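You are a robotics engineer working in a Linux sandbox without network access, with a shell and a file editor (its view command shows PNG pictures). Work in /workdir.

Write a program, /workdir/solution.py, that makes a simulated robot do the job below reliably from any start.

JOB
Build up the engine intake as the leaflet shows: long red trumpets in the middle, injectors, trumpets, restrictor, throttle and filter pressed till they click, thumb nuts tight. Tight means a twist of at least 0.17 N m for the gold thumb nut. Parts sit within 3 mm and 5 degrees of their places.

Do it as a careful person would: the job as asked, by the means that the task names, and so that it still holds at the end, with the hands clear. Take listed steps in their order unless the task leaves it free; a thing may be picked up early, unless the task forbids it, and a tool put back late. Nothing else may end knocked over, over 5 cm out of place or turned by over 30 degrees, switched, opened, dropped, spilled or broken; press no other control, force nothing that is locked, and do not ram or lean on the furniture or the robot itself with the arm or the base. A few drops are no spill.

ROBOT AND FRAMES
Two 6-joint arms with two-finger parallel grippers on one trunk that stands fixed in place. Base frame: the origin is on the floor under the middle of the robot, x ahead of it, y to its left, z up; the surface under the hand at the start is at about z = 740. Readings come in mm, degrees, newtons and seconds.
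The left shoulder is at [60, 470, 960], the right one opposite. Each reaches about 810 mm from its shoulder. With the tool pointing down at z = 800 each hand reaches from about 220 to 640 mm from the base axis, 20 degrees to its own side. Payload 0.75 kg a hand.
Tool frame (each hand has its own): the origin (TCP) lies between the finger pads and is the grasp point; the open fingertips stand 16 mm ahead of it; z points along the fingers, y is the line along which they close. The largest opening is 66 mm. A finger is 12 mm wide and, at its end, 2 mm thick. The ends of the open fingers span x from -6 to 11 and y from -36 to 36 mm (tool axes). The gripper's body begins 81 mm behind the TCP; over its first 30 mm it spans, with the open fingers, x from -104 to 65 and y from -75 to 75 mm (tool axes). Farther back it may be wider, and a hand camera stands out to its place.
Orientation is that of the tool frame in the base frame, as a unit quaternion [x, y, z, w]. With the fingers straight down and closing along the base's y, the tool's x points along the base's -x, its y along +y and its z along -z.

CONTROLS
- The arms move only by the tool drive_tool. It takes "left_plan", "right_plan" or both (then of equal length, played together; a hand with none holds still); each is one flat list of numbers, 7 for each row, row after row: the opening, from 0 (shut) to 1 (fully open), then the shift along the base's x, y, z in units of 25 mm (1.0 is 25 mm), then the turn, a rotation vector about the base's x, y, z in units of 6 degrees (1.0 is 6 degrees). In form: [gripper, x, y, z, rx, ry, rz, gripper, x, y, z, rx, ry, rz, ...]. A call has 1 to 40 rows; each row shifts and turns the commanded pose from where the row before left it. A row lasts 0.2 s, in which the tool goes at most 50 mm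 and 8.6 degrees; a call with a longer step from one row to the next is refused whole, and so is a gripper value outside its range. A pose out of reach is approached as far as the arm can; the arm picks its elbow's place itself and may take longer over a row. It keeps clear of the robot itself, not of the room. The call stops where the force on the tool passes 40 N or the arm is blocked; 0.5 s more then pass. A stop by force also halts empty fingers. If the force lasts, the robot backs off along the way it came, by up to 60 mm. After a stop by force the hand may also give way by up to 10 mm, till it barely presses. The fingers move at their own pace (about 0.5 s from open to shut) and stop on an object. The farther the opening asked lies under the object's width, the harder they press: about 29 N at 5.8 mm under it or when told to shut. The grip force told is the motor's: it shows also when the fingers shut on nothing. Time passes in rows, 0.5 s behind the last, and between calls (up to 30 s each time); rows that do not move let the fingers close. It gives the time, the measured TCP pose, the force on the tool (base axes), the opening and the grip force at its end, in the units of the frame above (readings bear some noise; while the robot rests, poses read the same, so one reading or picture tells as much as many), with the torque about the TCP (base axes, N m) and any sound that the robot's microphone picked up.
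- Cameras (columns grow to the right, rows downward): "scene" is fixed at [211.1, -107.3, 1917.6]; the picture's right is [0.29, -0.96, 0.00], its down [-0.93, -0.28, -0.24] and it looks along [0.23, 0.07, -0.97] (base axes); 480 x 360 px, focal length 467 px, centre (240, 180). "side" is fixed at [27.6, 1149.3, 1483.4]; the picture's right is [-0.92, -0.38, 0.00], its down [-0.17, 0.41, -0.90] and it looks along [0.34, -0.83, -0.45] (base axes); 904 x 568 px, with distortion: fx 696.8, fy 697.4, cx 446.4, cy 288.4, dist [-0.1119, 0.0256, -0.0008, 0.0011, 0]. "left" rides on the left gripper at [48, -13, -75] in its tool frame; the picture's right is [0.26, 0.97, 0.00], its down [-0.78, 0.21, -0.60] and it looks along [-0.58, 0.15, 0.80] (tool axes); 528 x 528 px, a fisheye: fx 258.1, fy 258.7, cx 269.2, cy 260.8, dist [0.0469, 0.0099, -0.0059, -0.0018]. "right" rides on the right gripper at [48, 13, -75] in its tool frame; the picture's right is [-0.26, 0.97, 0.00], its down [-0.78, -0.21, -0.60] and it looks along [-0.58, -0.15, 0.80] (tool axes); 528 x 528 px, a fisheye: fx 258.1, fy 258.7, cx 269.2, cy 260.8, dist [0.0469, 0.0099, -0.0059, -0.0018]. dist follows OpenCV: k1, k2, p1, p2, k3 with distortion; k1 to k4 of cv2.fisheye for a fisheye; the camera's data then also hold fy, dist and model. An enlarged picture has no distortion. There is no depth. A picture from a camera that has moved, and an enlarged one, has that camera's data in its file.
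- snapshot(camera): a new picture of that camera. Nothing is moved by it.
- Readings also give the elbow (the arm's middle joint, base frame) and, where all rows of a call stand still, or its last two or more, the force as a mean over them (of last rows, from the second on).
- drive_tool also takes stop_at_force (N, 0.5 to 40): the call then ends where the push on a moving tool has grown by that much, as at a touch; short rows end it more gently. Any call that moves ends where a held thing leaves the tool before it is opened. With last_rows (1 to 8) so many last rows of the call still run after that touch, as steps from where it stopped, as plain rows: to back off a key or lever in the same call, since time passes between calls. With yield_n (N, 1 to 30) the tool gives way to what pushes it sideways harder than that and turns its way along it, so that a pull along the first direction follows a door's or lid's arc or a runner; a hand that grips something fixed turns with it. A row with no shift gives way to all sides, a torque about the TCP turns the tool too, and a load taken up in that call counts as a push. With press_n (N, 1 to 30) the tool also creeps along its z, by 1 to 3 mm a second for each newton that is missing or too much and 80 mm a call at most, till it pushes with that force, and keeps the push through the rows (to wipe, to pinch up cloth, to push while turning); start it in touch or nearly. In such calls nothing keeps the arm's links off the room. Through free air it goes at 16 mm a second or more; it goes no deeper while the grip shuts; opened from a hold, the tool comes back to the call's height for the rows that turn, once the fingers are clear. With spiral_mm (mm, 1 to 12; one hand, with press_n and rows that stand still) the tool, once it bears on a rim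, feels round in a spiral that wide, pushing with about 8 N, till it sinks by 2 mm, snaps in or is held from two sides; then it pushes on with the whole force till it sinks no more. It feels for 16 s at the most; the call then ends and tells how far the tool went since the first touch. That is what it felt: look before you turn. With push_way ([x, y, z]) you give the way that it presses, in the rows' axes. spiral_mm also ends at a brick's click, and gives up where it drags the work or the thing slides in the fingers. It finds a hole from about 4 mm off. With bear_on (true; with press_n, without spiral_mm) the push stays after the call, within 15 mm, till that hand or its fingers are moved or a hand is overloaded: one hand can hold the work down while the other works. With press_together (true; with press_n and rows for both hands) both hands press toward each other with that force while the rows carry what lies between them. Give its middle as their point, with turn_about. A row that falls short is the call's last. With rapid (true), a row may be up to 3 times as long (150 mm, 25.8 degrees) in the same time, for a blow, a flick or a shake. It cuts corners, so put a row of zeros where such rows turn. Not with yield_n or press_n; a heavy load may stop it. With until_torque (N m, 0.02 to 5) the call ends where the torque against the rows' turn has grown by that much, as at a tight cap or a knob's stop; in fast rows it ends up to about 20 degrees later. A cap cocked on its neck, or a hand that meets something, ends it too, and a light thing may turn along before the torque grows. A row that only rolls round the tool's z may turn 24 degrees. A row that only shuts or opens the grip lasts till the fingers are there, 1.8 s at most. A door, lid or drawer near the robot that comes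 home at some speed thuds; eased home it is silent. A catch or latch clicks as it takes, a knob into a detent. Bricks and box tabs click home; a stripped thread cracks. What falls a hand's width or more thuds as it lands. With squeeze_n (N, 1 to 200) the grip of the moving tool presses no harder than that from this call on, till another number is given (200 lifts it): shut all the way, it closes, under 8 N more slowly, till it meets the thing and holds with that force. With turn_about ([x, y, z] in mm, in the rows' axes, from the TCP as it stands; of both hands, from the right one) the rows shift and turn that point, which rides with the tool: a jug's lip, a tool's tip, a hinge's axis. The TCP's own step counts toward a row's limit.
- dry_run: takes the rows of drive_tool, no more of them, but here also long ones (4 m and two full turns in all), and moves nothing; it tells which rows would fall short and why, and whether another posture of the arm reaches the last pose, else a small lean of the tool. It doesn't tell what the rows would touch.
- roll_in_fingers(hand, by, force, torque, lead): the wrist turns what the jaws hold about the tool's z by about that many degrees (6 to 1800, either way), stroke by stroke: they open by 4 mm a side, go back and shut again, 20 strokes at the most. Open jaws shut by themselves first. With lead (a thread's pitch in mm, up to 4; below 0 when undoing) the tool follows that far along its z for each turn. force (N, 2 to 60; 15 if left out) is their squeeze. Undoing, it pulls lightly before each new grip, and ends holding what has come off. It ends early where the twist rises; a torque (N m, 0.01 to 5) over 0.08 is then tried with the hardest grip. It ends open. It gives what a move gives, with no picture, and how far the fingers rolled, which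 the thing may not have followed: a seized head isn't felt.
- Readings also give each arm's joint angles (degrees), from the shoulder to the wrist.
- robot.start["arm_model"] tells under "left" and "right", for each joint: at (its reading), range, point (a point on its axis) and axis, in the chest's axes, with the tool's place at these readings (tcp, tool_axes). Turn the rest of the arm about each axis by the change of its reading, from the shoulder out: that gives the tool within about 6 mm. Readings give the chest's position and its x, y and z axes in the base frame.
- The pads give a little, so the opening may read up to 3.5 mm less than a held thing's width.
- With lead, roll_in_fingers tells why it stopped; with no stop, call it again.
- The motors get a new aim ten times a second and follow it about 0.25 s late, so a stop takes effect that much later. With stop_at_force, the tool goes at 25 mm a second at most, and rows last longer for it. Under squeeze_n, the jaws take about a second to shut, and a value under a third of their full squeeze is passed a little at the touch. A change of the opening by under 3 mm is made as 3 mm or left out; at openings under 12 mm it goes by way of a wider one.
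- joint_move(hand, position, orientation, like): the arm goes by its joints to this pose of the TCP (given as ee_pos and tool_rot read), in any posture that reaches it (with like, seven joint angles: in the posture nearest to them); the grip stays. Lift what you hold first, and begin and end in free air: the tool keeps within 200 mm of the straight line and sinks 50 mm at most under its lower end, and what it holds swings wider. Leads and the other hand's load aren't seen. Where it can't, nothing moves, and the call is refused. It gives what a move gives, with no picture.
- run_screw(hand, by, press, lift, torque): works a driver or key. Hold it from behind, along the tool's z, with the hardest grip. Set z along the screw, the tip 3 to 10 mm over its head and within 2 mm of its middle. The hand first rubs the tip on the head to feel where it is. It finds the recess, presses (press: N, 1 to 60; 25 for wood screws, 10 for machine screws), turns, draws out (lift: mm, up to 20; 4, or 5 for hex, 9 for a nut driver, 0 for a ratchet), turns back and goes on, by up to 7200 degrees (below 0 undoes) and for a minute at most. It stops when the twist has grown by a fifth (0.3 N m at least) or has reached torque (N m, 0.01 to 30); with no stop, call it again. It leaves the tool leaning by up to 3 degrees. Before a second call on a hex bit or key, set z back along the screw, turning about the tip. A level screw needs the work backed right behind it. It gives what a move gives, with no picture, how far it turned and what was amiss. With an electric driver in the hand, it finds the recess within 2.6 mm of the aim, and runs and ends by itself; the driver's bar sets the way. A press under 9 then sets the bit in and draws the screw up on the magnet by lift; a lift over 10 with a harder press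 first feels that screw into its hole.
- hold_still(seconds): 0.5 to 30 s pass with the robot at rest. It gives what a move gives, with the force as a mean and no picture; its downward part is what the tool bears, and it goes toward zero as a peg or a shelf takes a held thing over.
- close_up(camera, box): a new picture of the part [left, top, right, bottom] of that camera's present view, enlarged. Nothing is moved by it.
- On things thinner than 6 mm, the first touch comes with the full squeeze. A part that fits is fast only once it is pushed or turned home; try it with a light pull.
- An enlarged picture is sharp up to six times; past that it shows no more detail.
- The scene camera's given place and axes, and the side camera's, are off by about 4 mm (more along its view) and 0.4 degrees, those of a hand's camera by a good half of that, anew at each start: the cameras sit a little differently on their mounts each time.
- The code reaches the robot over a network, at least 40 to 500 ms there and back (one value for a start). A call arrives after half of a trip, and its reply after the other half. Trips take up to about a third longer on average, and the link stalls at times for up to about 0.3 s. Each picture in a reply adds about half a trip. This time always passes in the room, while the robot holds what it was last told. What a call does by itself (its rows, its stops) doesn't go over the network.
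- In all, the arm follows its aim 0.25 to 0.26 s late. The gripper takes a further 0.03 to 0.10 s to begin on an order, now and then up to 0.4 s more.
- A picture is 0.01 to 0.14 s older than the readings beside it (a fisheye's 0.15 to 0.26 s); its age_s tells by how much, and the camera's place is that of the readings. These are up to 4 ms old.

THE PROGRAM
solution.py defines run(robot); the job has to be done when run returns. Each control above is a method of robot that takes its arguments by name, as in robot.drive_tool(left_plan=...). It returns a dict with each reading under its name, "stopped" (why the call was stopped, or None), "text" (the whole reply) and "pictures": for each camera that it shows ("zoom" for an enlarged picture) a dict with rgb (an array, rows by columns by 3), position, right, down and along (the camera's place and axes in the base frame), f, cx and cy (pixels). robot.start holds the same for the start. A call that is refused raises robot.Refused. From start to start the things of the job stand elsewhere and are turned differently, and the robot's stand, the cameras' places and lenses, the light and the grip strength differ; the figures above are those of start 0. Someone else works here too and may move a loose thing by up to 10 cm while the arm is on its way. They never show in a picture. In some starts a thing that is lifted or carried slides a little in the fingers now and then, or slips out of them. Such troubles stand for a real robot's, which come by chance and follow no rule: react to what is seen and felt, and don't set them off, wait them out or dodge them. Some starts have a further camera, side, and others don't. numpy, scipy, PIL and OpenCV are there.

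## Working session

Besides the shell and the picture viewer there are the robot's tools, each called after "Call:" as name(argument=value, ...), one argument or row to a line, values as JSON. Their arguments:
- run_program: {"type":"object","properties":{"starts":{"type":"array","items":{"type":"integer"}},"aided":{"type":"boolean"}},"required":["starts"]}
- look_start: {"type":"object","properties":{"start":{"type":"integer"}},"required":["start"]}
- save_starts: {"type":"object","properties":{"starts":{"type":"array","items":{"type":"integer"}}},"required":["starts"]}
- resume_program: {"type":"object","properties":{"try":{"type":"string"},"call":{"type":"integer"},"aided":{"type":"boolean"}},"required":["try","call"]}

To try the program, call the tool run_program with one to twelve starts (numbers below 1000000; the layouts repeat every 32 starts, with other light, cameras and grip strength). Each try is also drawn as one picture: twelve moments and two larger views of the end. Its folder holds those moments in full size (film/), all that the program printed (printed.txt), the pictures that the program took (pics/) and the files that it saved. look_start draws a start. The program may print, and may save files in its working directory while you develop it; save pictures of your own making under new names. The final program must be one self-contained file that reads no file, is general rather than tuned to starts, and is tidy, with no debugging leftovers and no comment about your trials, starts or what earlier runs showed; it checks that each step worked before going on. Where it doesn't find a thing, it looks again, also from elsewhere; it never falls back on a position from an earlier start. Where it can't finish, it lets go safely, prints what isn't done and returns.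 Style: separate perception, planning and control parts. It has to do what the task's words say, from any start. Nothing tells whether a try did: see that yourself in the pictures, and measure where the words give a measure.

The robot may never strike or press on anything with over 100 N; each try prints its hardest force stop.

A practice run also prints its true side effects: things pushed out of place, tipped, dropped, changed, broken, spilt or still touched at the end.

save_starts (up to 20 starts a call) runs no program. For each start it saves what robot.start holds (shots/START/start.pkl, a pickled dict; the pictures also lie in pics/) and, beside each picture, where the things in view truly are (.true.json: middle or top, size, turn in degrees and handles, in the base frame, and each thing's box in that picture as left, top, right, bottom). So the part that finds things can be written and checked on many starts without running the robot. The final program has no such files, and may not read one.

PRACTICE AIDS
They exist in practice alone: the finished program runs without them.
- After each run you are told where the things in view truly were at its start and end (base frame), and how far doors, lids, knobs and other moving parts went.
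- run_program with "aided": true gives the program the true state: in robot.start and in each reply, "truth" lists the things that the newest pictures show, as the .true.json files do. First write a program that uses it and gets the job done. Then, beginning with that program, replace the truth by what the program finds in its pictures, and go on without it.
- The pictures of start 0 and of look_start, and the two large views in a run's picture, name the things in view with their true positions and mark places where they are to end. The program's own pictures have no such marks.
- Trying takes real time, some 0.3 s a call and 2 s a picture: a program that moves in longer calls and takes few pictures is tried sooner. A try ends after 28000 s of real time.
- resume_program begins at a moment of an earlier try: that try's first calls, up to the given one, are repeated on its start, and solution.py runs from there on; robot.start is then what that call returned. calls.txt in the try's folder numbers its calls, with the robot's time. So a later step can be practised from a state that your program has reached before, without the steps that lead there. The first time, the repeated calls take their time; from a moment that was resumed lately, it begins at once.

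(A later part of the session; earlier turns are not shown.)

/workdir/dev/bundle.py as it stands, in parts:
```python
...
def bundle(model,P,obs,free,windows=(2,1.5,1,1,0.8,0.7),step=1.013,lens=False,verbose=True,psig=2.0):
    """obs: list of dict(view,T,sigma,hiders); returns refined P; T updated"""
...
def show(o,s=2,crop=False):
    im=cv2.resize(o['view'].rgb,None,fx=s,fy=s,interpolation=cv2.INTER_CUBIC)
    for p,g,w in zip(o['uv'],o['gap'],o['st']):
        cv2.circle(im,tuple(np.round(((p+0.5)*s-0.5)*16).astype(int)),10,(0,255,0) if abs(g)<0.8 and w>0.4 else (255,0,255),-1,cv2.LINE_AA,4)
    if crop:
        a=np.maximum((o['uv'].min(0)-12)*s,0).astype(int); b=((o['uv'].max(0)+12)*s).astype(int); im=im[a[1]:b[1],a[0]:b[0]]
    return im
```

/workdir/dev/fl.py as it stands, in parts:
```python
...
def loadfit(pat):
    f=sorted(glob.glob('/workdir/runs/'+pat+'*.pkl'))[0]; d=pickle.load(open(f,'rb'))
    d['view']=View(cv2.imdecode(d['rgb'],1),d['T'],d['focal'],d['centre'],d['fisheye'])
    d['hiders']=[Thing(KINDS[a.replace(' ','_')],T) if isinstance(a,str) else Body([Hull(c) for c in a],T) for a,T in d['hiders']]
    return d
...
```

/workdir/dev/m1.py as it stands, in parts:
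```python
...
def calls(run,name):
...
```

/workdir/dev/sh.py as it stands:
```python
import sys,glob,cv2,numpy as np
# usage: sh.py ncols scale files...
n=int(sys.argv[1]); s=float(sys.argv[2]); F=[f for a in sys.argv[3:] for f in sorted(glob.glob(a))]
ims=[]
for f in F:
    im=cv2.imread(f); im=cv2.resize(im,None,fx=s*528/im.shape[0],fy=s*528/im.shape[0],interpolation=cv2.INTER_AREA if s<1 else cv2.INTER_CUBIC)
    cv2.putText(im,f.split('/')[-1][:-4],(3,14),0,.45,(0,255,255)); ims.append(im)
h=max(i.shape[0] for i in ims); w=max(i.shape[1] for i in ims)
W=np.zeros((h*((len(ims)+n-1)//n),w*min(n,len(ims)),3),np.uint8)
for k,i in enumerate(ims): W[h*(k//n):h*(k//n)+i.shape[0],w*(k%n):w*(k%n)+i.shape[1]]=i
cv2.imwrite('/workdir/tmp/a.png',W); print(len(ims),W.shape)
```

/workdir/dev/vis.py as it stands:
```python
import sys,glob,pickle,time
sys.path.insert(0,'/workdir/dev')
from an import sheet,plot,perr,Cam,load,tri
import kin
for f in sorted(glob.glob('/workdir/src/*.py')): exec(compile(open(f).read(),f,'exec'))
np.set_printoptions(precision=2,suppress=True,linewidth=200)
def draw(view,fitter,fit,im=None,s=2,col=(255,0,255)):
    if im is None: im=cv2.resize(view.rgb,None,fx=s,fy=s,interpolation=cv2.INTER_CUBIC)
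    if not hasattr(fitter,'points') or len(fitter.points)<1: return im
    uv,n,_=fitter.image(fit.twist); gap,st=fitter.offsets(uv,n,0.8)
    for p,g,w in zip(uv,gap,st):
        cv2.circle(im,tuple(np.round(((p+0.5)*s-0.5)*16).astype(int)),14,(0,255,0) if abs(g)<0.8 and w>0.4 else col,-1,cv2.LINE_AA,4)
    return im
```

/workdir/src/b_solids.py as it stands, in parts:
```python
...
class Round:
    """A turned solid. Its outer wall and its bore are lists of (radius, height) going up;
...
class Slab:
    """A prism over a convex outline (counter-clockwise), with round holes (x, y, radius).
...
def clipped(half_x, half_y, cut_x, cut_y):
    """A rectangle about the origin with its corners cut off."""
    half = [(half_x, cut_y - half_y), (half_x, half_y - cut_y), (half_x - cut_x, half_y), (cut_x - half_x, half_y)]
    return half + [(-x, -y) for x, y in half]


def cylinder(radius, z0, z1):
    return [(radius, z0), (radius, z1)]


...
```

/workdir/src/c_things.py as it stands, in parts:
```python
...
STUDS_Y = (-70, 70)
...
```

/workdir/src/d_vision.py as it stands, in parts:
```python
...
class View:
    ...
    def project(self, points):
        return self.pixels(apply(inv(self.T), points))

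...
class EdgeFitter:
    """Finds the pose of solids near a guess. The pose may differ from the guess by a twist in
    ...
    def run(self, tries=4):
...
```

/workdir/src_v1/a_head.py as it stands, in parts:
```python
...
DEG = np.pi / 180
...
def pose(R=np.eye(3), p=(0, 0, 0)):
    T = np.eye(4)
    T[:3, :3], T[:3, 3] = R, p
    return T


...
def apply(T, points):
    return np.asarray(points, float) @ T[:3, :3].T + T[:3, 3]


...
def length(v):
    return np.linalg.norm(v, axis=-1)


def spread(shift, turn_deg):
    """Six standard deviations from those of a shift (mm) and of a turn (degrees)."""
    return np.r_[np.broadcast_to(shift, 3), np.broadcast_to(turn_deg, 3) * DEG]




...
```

```bash
cd /workdir/dev; cat > t14.py <<'E'
from fl import *
from bundle import *
def res(p): return [Round([(17.9,0),(17.9,p['z1']),(p['R1'],p['z1']),(p['R1'],p['z2']),(p['r2'],p['z3']),(p['w'],p['z4']),(p['w'],p['z5']),(p['R'],p['z6']),(p['R'],p['H'])],
  [(14,0),(10,40),(18,50),(18,p['H']-1),(p['ri'],p['H'])],[(p['R'],p['H']-p['c']),(p['ri'],p['H']),(p['R'],p['z6']),(p['R1'],p['z1'])])]
P=dict(z1=9,R1=21.6,z2=13.8,r2=18.2,z3=15.5,w=13,z4=35,z5=41,R=21.8,z6=46.6,H=59,ri=18.3,c=0.6)
obs=[]
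for n in sorted(glob.glob('/workdir/runs/019_start0/fits/*restrictor.pkl')+glob.glob('/workdir/runs/011_start0/fits/*restrictor.pkl')):
    d=loadfit(n[14:-4]); T=d['fit']@pose(p=(0,0,1)); obs.append(dict(view=d['view'],T=T,sigma=spread((2,2,2),(.4,.4,.01)),hiders=d['hiders'],step=0.813,n=n[-25:],g=d['guess']))
P=bundle(res,P,obs,['z1','R1','z2','r2','w','z6','ri','c','R'],windows=(4,3,2,1.5,1,1),verbose=True)
for o in obs: print(o['n'],o['T'][:3,3],o['g'][:3,3])
ims=[cv2.resize(show(o,2,True),(300,400),interpolation=cv2.INTER_AREA) for o in obs[-5:]]
cv2.imwrite('/workdir/tmp/a.png',np.hstack(ims)[...,::-1])
E
python t14.py; cd ..; cp tmp/a.png tmp/b.png; python dev/sh.py 3 0.9 'runs/019_start0/fits/04*cover*.jpg' 'runs/011_start0/fits/*cover*.jpg'
```

```text
w 4 support 0.301
w 3 support 0.532
w 2 support 0.600
w 1.5 support 0.625
w 1 support 0.646
w 1 support 0.661
z1=9.53(0.33), R1=21.45(0.14), z2=13.80(2.00), r2=17.92(0.13), w=12.97(0.26), z6=46.63(0.11), ri=18.51(0.12), c=0.66(0.06), R=21.52(0.13)
s/0152_036_restrictor.pkl [ 594.56 -218.69  741.61] [ 595.66 -217.61  740.01]
s/0155_037_restrictor.pkl [ 595.75 -217.43  742.26] [ 595.66 -217.61  740.01]
s/0160_038_restrictor.pkl [ 595.27 -219.99  741.5 ] [ 595.66 -217.61  740.01]
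s/0845_096_restrictor.pkl [ 594.48 -219.37  743.88] [ 595.42 -217.73  740.02]
s/0851_097_restrictor.pkl [ 594.07 -219.22  788.22] [ 594.48 -219.32  787.07]
s/0853_098_restrictor.pkl [559.2  -33.9  885.62] [559.41 -33.75 884.2 ]
s/0871_101_restrictor.pkl [558.26 -34.36 866.35] [559.77 -33.7  861.22]
s/0889_106_restrictor.pkl [558.53 -34.92 866.59] [559.77 -33.7  861.22]
7 (1425, 1425, 3)
```

View /workdir/tmp/b.png

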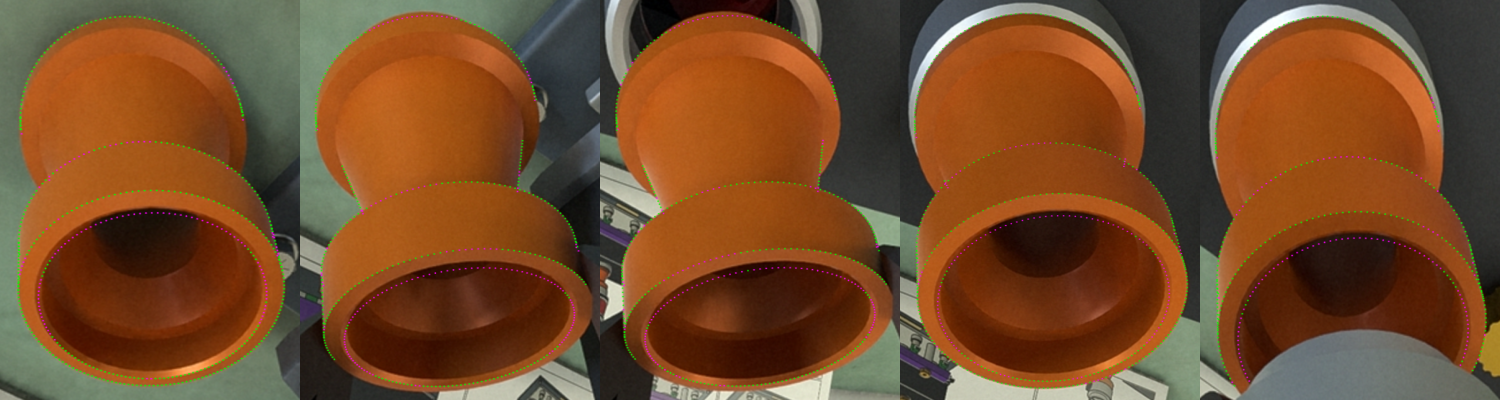

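View /workdir/tmp/a.png

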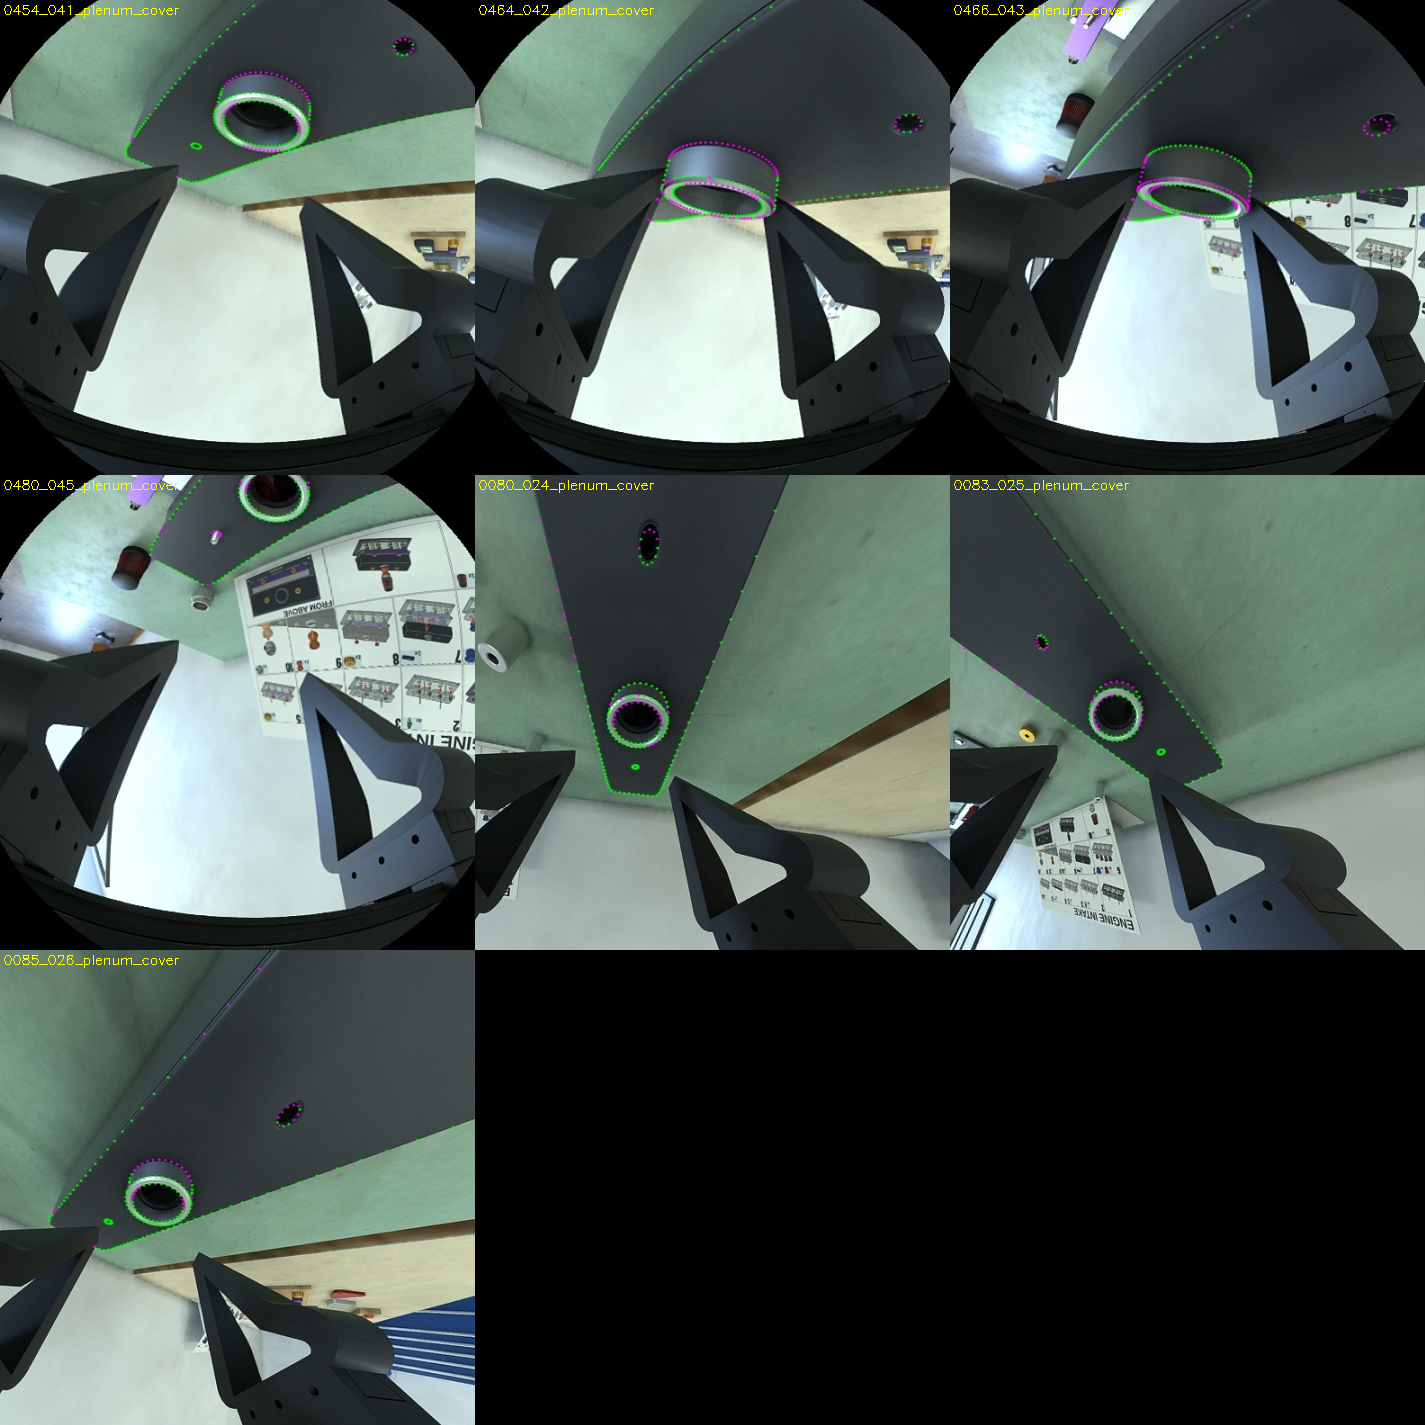

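```bash
cd /workdir/dev; cat > t14.py <<'E'
from fl import *
from bundle import *
def res(p): return [Round([(17.9,0),(17.9,9),(p['R1'],9),(p['R1'],p['z2']),(p['r2'],p['z3']),(p['w'],p['z4']),(p['w'],p['z5']),(p['R'],p['z6']),(p['R'],p['H']-p['c']),(p['R']-p['c'],p['H'])],
  [(14,0),(10,40),(18,50),(18,p['H']-1),(p['ri'],p['H'])],[(p['R']-p['e'],p['H']-p['c']),(p['ri'],p['H']),(p['R'],p['z6']),(p['R1'],p['z1'])])]
P=dict(z1=9.5,R1=21.9,z2=13.8,r2=18.2,z3=15.5,w=13,z4=35,z5=41,R=21.9,z6=46.6,H=59,ri=19.3,c=0.6,e=0.01)
obs=[]
for n in sorted(glob.glob('/workdir/runs/019_start0/fits/*restrictor.pkl')+glob.glob('/workdir/runs/011_start0/fits/*restrictor.pkl')):
    d=loadfit(n[14:-4]); T=d['guess'].copy(); held='0851' in n or '0853' in n
    if T[2,3]>850 and not held: T[:3,3]=559.8,-34.5,863
    T=EdgeFitter(d['view'],res(P),T,spread((2,2,2 if held else .3),(.3,.3,0)),hiders=d['hiders']).run().T
    obs.append(dict(view=d['view'],T=T,sigma=spread((2,2,2 if held else .3),(.3,.3,.01)),hiders=d['hiders'],step=0.813,n=n[-25:],g=d['guess']))
P=bundle(res,P,obs,['z1','R1','r2','w','z6','ri','c','R','e'],windows=(3,2,1.5,1,1),verbose=True)
for o in obs: print(o['n'],o['T'][:3,3],o['g'][:3,3])
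ims=[cv2.resize(show(o,2,True),(300,400),interpolation=cv2.INTER_AREA) for o in obs[-5:]]
def cov(p): return [Slab(clipped(p['a'],p['b'],p['cx'],p['cy']),0,p['h'],holes=[(0,y,p['hole']) for y in STUDS_Y],sparse=2),
   Round(cylinder(p['R'],p['h'],76),cylinder(p['r'],p['h'],76),[(p['R1'],p['z1']),(p['r1'],p['z2']),(p['R'],p['h'])])]
P=dict(a=41,b=145,cx=5,cy=17,h=63,hole=3.8,R=23,r=18.3,R1=23,z1=75.5,r1=18.5,z2=75.7)
obs=[]
for n in sorted(glob.glob('/workdir/runs/019_start0/fits/*cover.pkl')+glob.glob('/workdir/runs/011_start0/fits/*cover.pkl')):
    d=loadfit(n[14:-4]); T=d['fit']; held='0464' in n or '0466' in n
    if '0466' in n: T=d['guess']
    obs.append(dict(view=d['view'],T=T,sigma=spread((2,2,2 if held else 1),(.3,.3,1)),hiders=d['hiders'],step=1.013,n=n[-25:],g=d['guess']))
P=bundle(cov,P,obs,['a','b','cx','cy','h','hole','R','R1','z1','r1','z2'],windows=(3,2,1.5,1,1,1),verbose=True)
for o in obs: print(o['n'],o['T'][:3,3],o['g'][:3,3])
def crop(o):
    im=show(o,3); c=(o['view'].project(apply(o['T'],(0,0,70)))*3).astype(int); r=int(3*o['view'].focal[0]*36/length(apply(o['T'],(0,0,70))-o['view'].T[:3,3])); return cv2.resize(cv2.getRectSubPix(im,(2*r,2*r),(float(c[0]),float(c[1]))),(375,375),interpolation=cv2.INTER_AREA)
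cv2.imwrite('/workdir/tmp/a.png',np.vstack([np.hstack(ims),np.hstack([crop(obs[k]) for k in (3,4,5,7)])])[...,::-1])
E
python t14.py
```

```text
w 3 support 0.554
w 2 support 0.631
w 1.5 support 0.687
w 1 support 0.713
w 1 support 0.731
z1=9.46(0.16), R1=21.81(0.05), r2=18.16(0.12), w=13.14(0.25), z6=47.02(0.07), ri=19.37(0.04), c=0.03(0.04), R=21.88(0.04), e=-0.03(0.03)
s/0152_036_restrictor.pkl [ 595.73 -218.4   739.47] [ 595.66 -217.61  740.01]
s/0155_037_restrictor.pkl [ 596.63 -218.11  739.59] [ 595.66 -217.61  740.01]
s/0160_038_restrictor.pkl [ 595.81 -218.82  739.8 ] [ 595.66 -217.61  740.01]
s/0845_096_restrictor.pkl [ 595.7  -218.29  740.67] [ 595.42 -217.73  740.02]
s/0851_097_restrictor.pkl [ 594.9  -218.35  787.2 ] [ 594.48 -219.32  787.07]
s/0853_098_restrictor.pkl [560.26 -33.24 884.6 ] [559.41 -33.75 884.2 ]
s/0871_101_restrictor.pkl [559.42 -33.59 863.98] [559.77 -33.7  861.22]
s/0889_106_restrictor.pkl [559.49 -33.84 863.77] [559.77 -33.7  861.22]
w 3 support 0.673
w 2 support 0.752
w 1.5 support 0.767
w 1 support 0.772
w 1 support 0.773
w 1 support 0.773
a=40.98(0.08), b=144.97(0.61), cx=5.21(0.69), cy=17.42(1.52), h=62.73(0.42), hole=3.73(0.08), R=22.64(0.07), R1=23.04(0.05), z1=75.97(0.41), r1=18.49(0.05), z2=75.97(0.41)
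0080_024_plenum_cover.pkl [603.1  344.97 737.07] [600.2  341.57 739.91]
0083_025_plenum_cover.pkl [602.3  344.81 737.27] [600.2  341.57 739.91]
0085_026_plenum_cover.pkl [602.02 344.87 737.5 ] [600.2  341.57 739.91]
0454_041_plenum_cover.pkl [602.07 343.78 739.36] [600.2  341.56 739.91]
0464_042_plenum_cover.pkl [596.94 344.45 777.66] [597.59 344.94 777.04]
0466_043_plenum_cover.pkl [559.19 -34.9  883.5 ] [558.95 -34.9  883.6 ]
0480_045_plenum_cover.pkl [560.16 -35.49 795.19] [560.14 -35.14 795.73]
0855_100_plenum_cover.pkl [559.42 -33.73 795.39] [560.14 -35.14 795.73]
```

View /workdir/tmp/a.png

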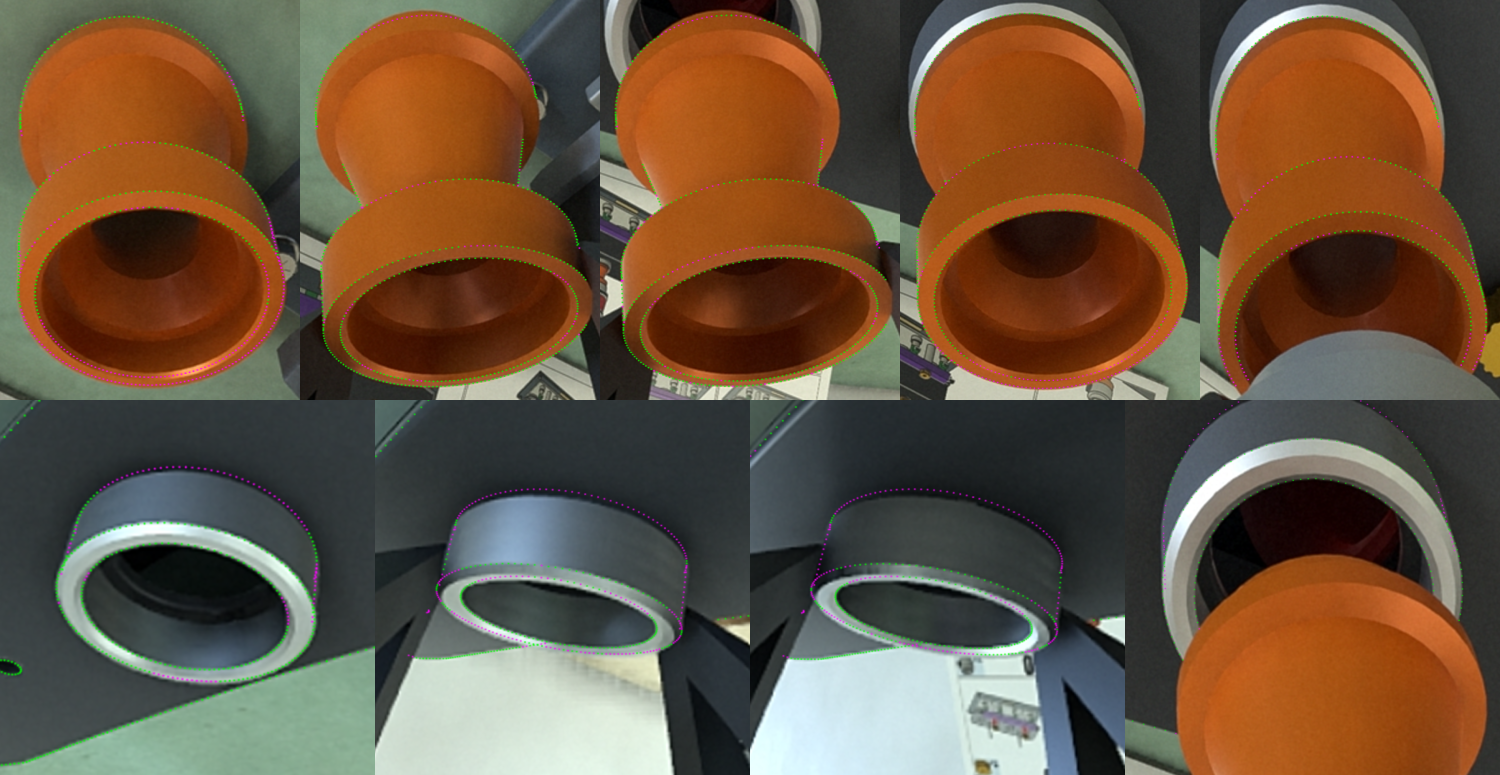

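```bash
cd /workdir/dev; cat > t15.py <<'E'
from fl import *
from bundle import *
def cov(p): return [Slab(clipped(p['a'],p['b'],p['cx'],p['cy']),0,p['h'],holes=[(0,y,p['hole']) for y in STUDS_Y],sparse=2),
   Round([(p['R'],p['h']),(p['R'],p['z1']),(p['R1'],76)],cylinder(p['r'],p['h'],76),[(p['R'],p['z1']),(p['R1'],76),(p['r1'],76),(p['R'],p['h2'])])]
P=dict(a=41,b=145,cx=5.2,cy=17.4,h=63,hole=3.8,R=22.3,r=18.2,R1=20.9,z1=74.5,r1=18.4,h2=64)
obs=[]
for n in sorted(glob.glob('/workdir/runs/019_start0/fits/*cover.pkl')+glob.glob('/workdir/runs/011_start0/fits/*cover.pkl')):
    d=loadfit(n[14:-4]); T=d['fit']; held='0464' in n or '0466' in n
    if '0466' in n: T=d['guess']
    T=EdgeFitter(d['view'],cov(P),T,spread((2,2,2),(.3,.3,1)),hiders=d['hiders']).run().T
    obs.append(dict(view=d['view'],T=T,sigma=spread((2,2,2),(.3,.3,1)),hiders=d['hiders'],step=1.013,n=n[-25:],g=d['guess']))
P=bundle(cov,P,obs,['h','hole','R','R1','z1','r1','h2'],windows=(2,1.5,1,1,1),verbose=True)
for o in obs: print(o['n'],o['T'][:3,3],o['g'][:3,3])
def crop(o):
    im=show(o,3); c=(o['view'].project(apply(o['T'],(0,0,70)))*3).astype(int); r=int(3*o['view'].focal[0]*36/length(apply(o['T'],(0,0,70))-o['view'].T[:3,3])); return cv2.resize(cv2.getRectSubPix(im,(2*r,2*r),(float(c[0]),float(c[1]))),(375,375),interpolation=cv2.INTER_AREA)
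cv2.imwrite('/workdir/tmp/a.png',np.hstack([crop(obs[k]) for k in (3,4,5,7)])[...,::-1])
E
python t15.py
```

```text
w 2 support 0.605
w 1.5 support 0.641
w 1 support 0.654
w 1 support 0.661
w 1 support 0.669
h=62.67(0.10), hole=3.73(0.09), R=22.57(0.05), R1=21.05(0.06), z1=75.31(0.09), r1=18.51(0.06), h2=63.86(0.10)
0080_024_plenum_cover.pkl [602.87 345.   737.14] [600.2  341.57 739.91]
0083_025_plenum_cover.pkl [602.3  344.75 737.23] [600.2  341.57 739.91]
0085_026_plenum_cover.pkl [601.18 344.02 738.26] [600.2  341.57 739.91]
0454_041_plenum_cover.pkl [601.97 343.68 739.41] [600.2  341.56 739.91]
0464_042_plenum_cover.pkl [594.5  342.94 779.48] [597.59 344.94 777.04]
0466_043_plenum_cover.pkl [559.01 -34.83 883.64] [558.95 -34.9  883.6 ]
0480_045_plenum_cover.pkl [559.95 -35.23 795.6 ] [560.14 -35.14 795.73]
0855_100_plenum_cover.pkl [558.   -33.97 796.96] [560.14 -35.14 795.73]
```

View /workdir/tmp/a.png

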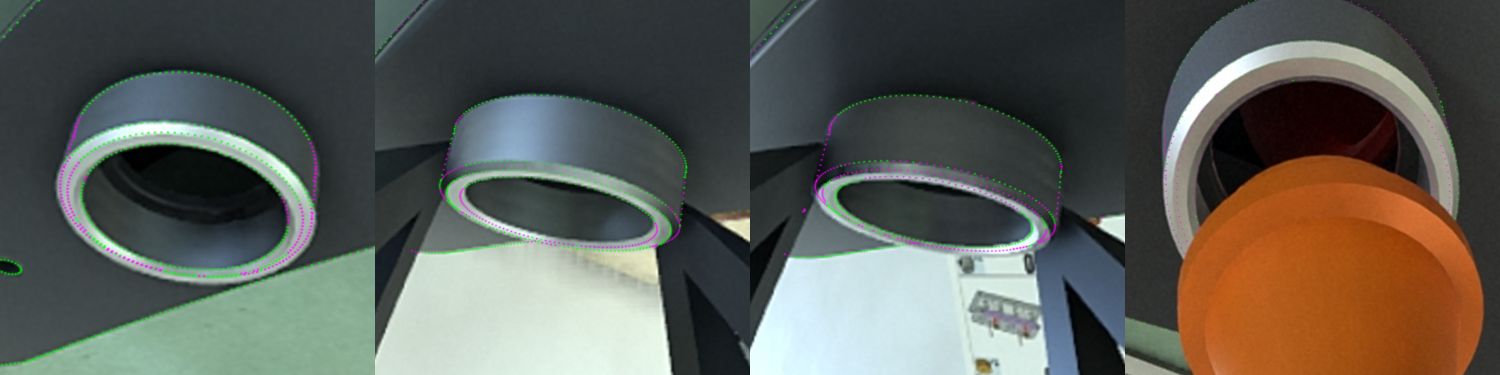

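```bash
cd /workdir/dev; sed -i "s/^P=dict(a=41.*/P=dict(a=41,b=145,cx=5.2,cy=17.4,h=63,hole=3.8,R=23.1,r=18.2,R1=21.5,z1=74.5,r1=18.8,h2=63.3)/; s/\['h','hole','R','R1','z1','r1','h2'\]/['h','hole','R1','z1','r1','h2']/; s/T=EdgeFitter(d\['view'\],cov(P),T,spread((2,2,2),(.3,.3,1))/T=EdgeFitter(d['view'],cov(P),T,spread((1,1,1),(.3,.3,1))/; s/windows=(2,1.5,1,1,1)/windows=(3,3,2,2,1.5,1,1,1)/" t15.py; python t15.py
```

```text
w 3 support 0.598
w 3 support 0.672
w 2 support 0.690
w 2 support 0.698
w 1.5 support 0.705
w 1 support 0.713
w 1 support 0.718
w 1 support 0.723
h=61.91(0.11), hole=3.71(0.10), R1=21.89(0.05), z1=74.95(0.08), r1=18.94(0.07), h2=63.28(0.09)
0080_024_plenum_cover.pkl [603.28 345.03 737.79] [600.2  341.57 739.91]
0083_025_plenum_cover.pkl [602.39 344.86 738.01] [600.2  341.57 739.91]
0085_026_plenum_cover.pkl [602.1  344.73 738.41] [600.2  341.57 739.91]
0454_041_plenum_cover.pkl [602.13 343.67 740.27] [600.2  341.56 739.91]
0464_042_plenum_cover.pkl [597.43 344.81 778.45] [597.59 344.94 777.04]
0466_043_plenum_cover.pkl [559.66 -36.07 884.01] [558.95 -34.9  883.6 ]
0480_045_plenum_cover.pkl [560.03 -35.46 796.28] [560.14 -35.14 795.73]
0855_100_plenum_cover.pkl [559.9  -33.72 795.63] [560.14 -35.14 795.73]
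```

View /workdir/tmp/a.png

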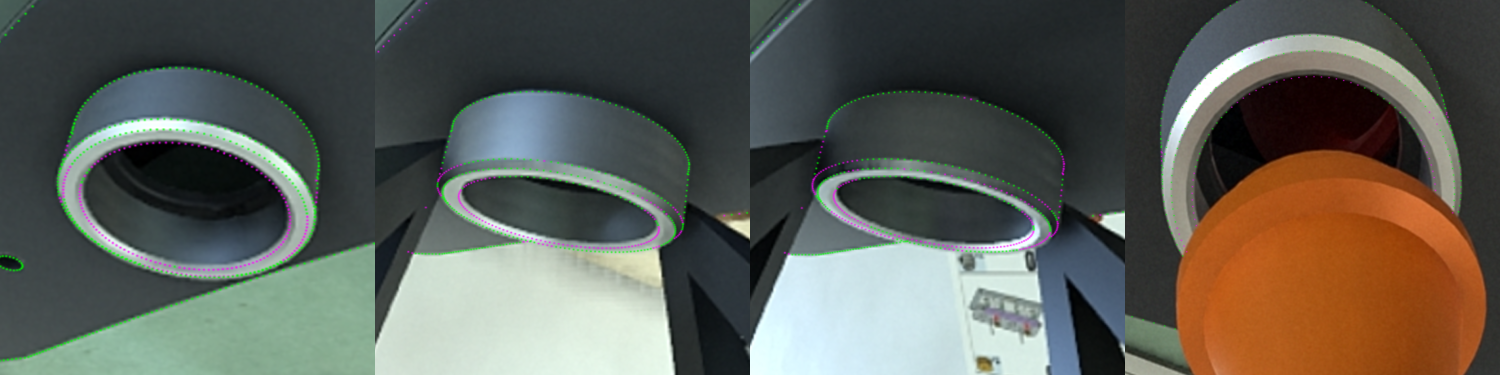

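```bash
cd /workdir/dev; python -c "
from m1 import *
R=[]
for run in ('015_start0','019_start0','011_start0'):
  for name in ('left','right'):
    for d in calls(run,name):
        R.append((d['q'][2]/DEG-11.3,length(d['F']),length(d['F'][:2])))
        if d['stopped'] and '40 N' in d['stopped']: print(run,d['n'],name,'bend %.0f'%R[-1][0])
R=np.array(R)
for a in range(15,100,7):
    s=(R[:,0]>=a)&(R[:,0]<a+7)
    if s.any(): print(a,s.sum(),np.percentile(R[s,2],[50,90,100]),R[s,1].max().round(1))
"
```

```text
019_start0 352 left bend 32
019_start0 468 left bend 33
019_start0 469 left bend 33
019_start0 471 left bend 33
019_start0 472 left bend 33
019_start0 475 left bend 33
019_start0 402 right bend 34
019_start0 403 right bend 36
019_start0 558 right bend 45
15 100 [18.85 24.92 31.56] 31.6
22 181 [21.44 25.9  29.82] 29.8
29 85 [ 9.97 23.4  31.83] 32.8
36 48 [ 8.79 20.12 27.68] 36.2
43 39 [10.81 19.94 24.93] 24.9
50 15 [15.85 17.24 18.75] 18.7
57 81 [ 7.39 14.96 28.42] 30.2
64 51 [ 4.38 13.48 16.29] 24.4
71 49 [ 4.27 12.36 17.68] 24.2
78 38 [ 7.06 14.29 15.84] 15.9
85 10 [ 1.68 12.41 13.5 ] 13.7
92 46 [ 6.46  8.92 12.73] 24.6
99 12 [ 5.58  9.95 10.12] 10.2
```

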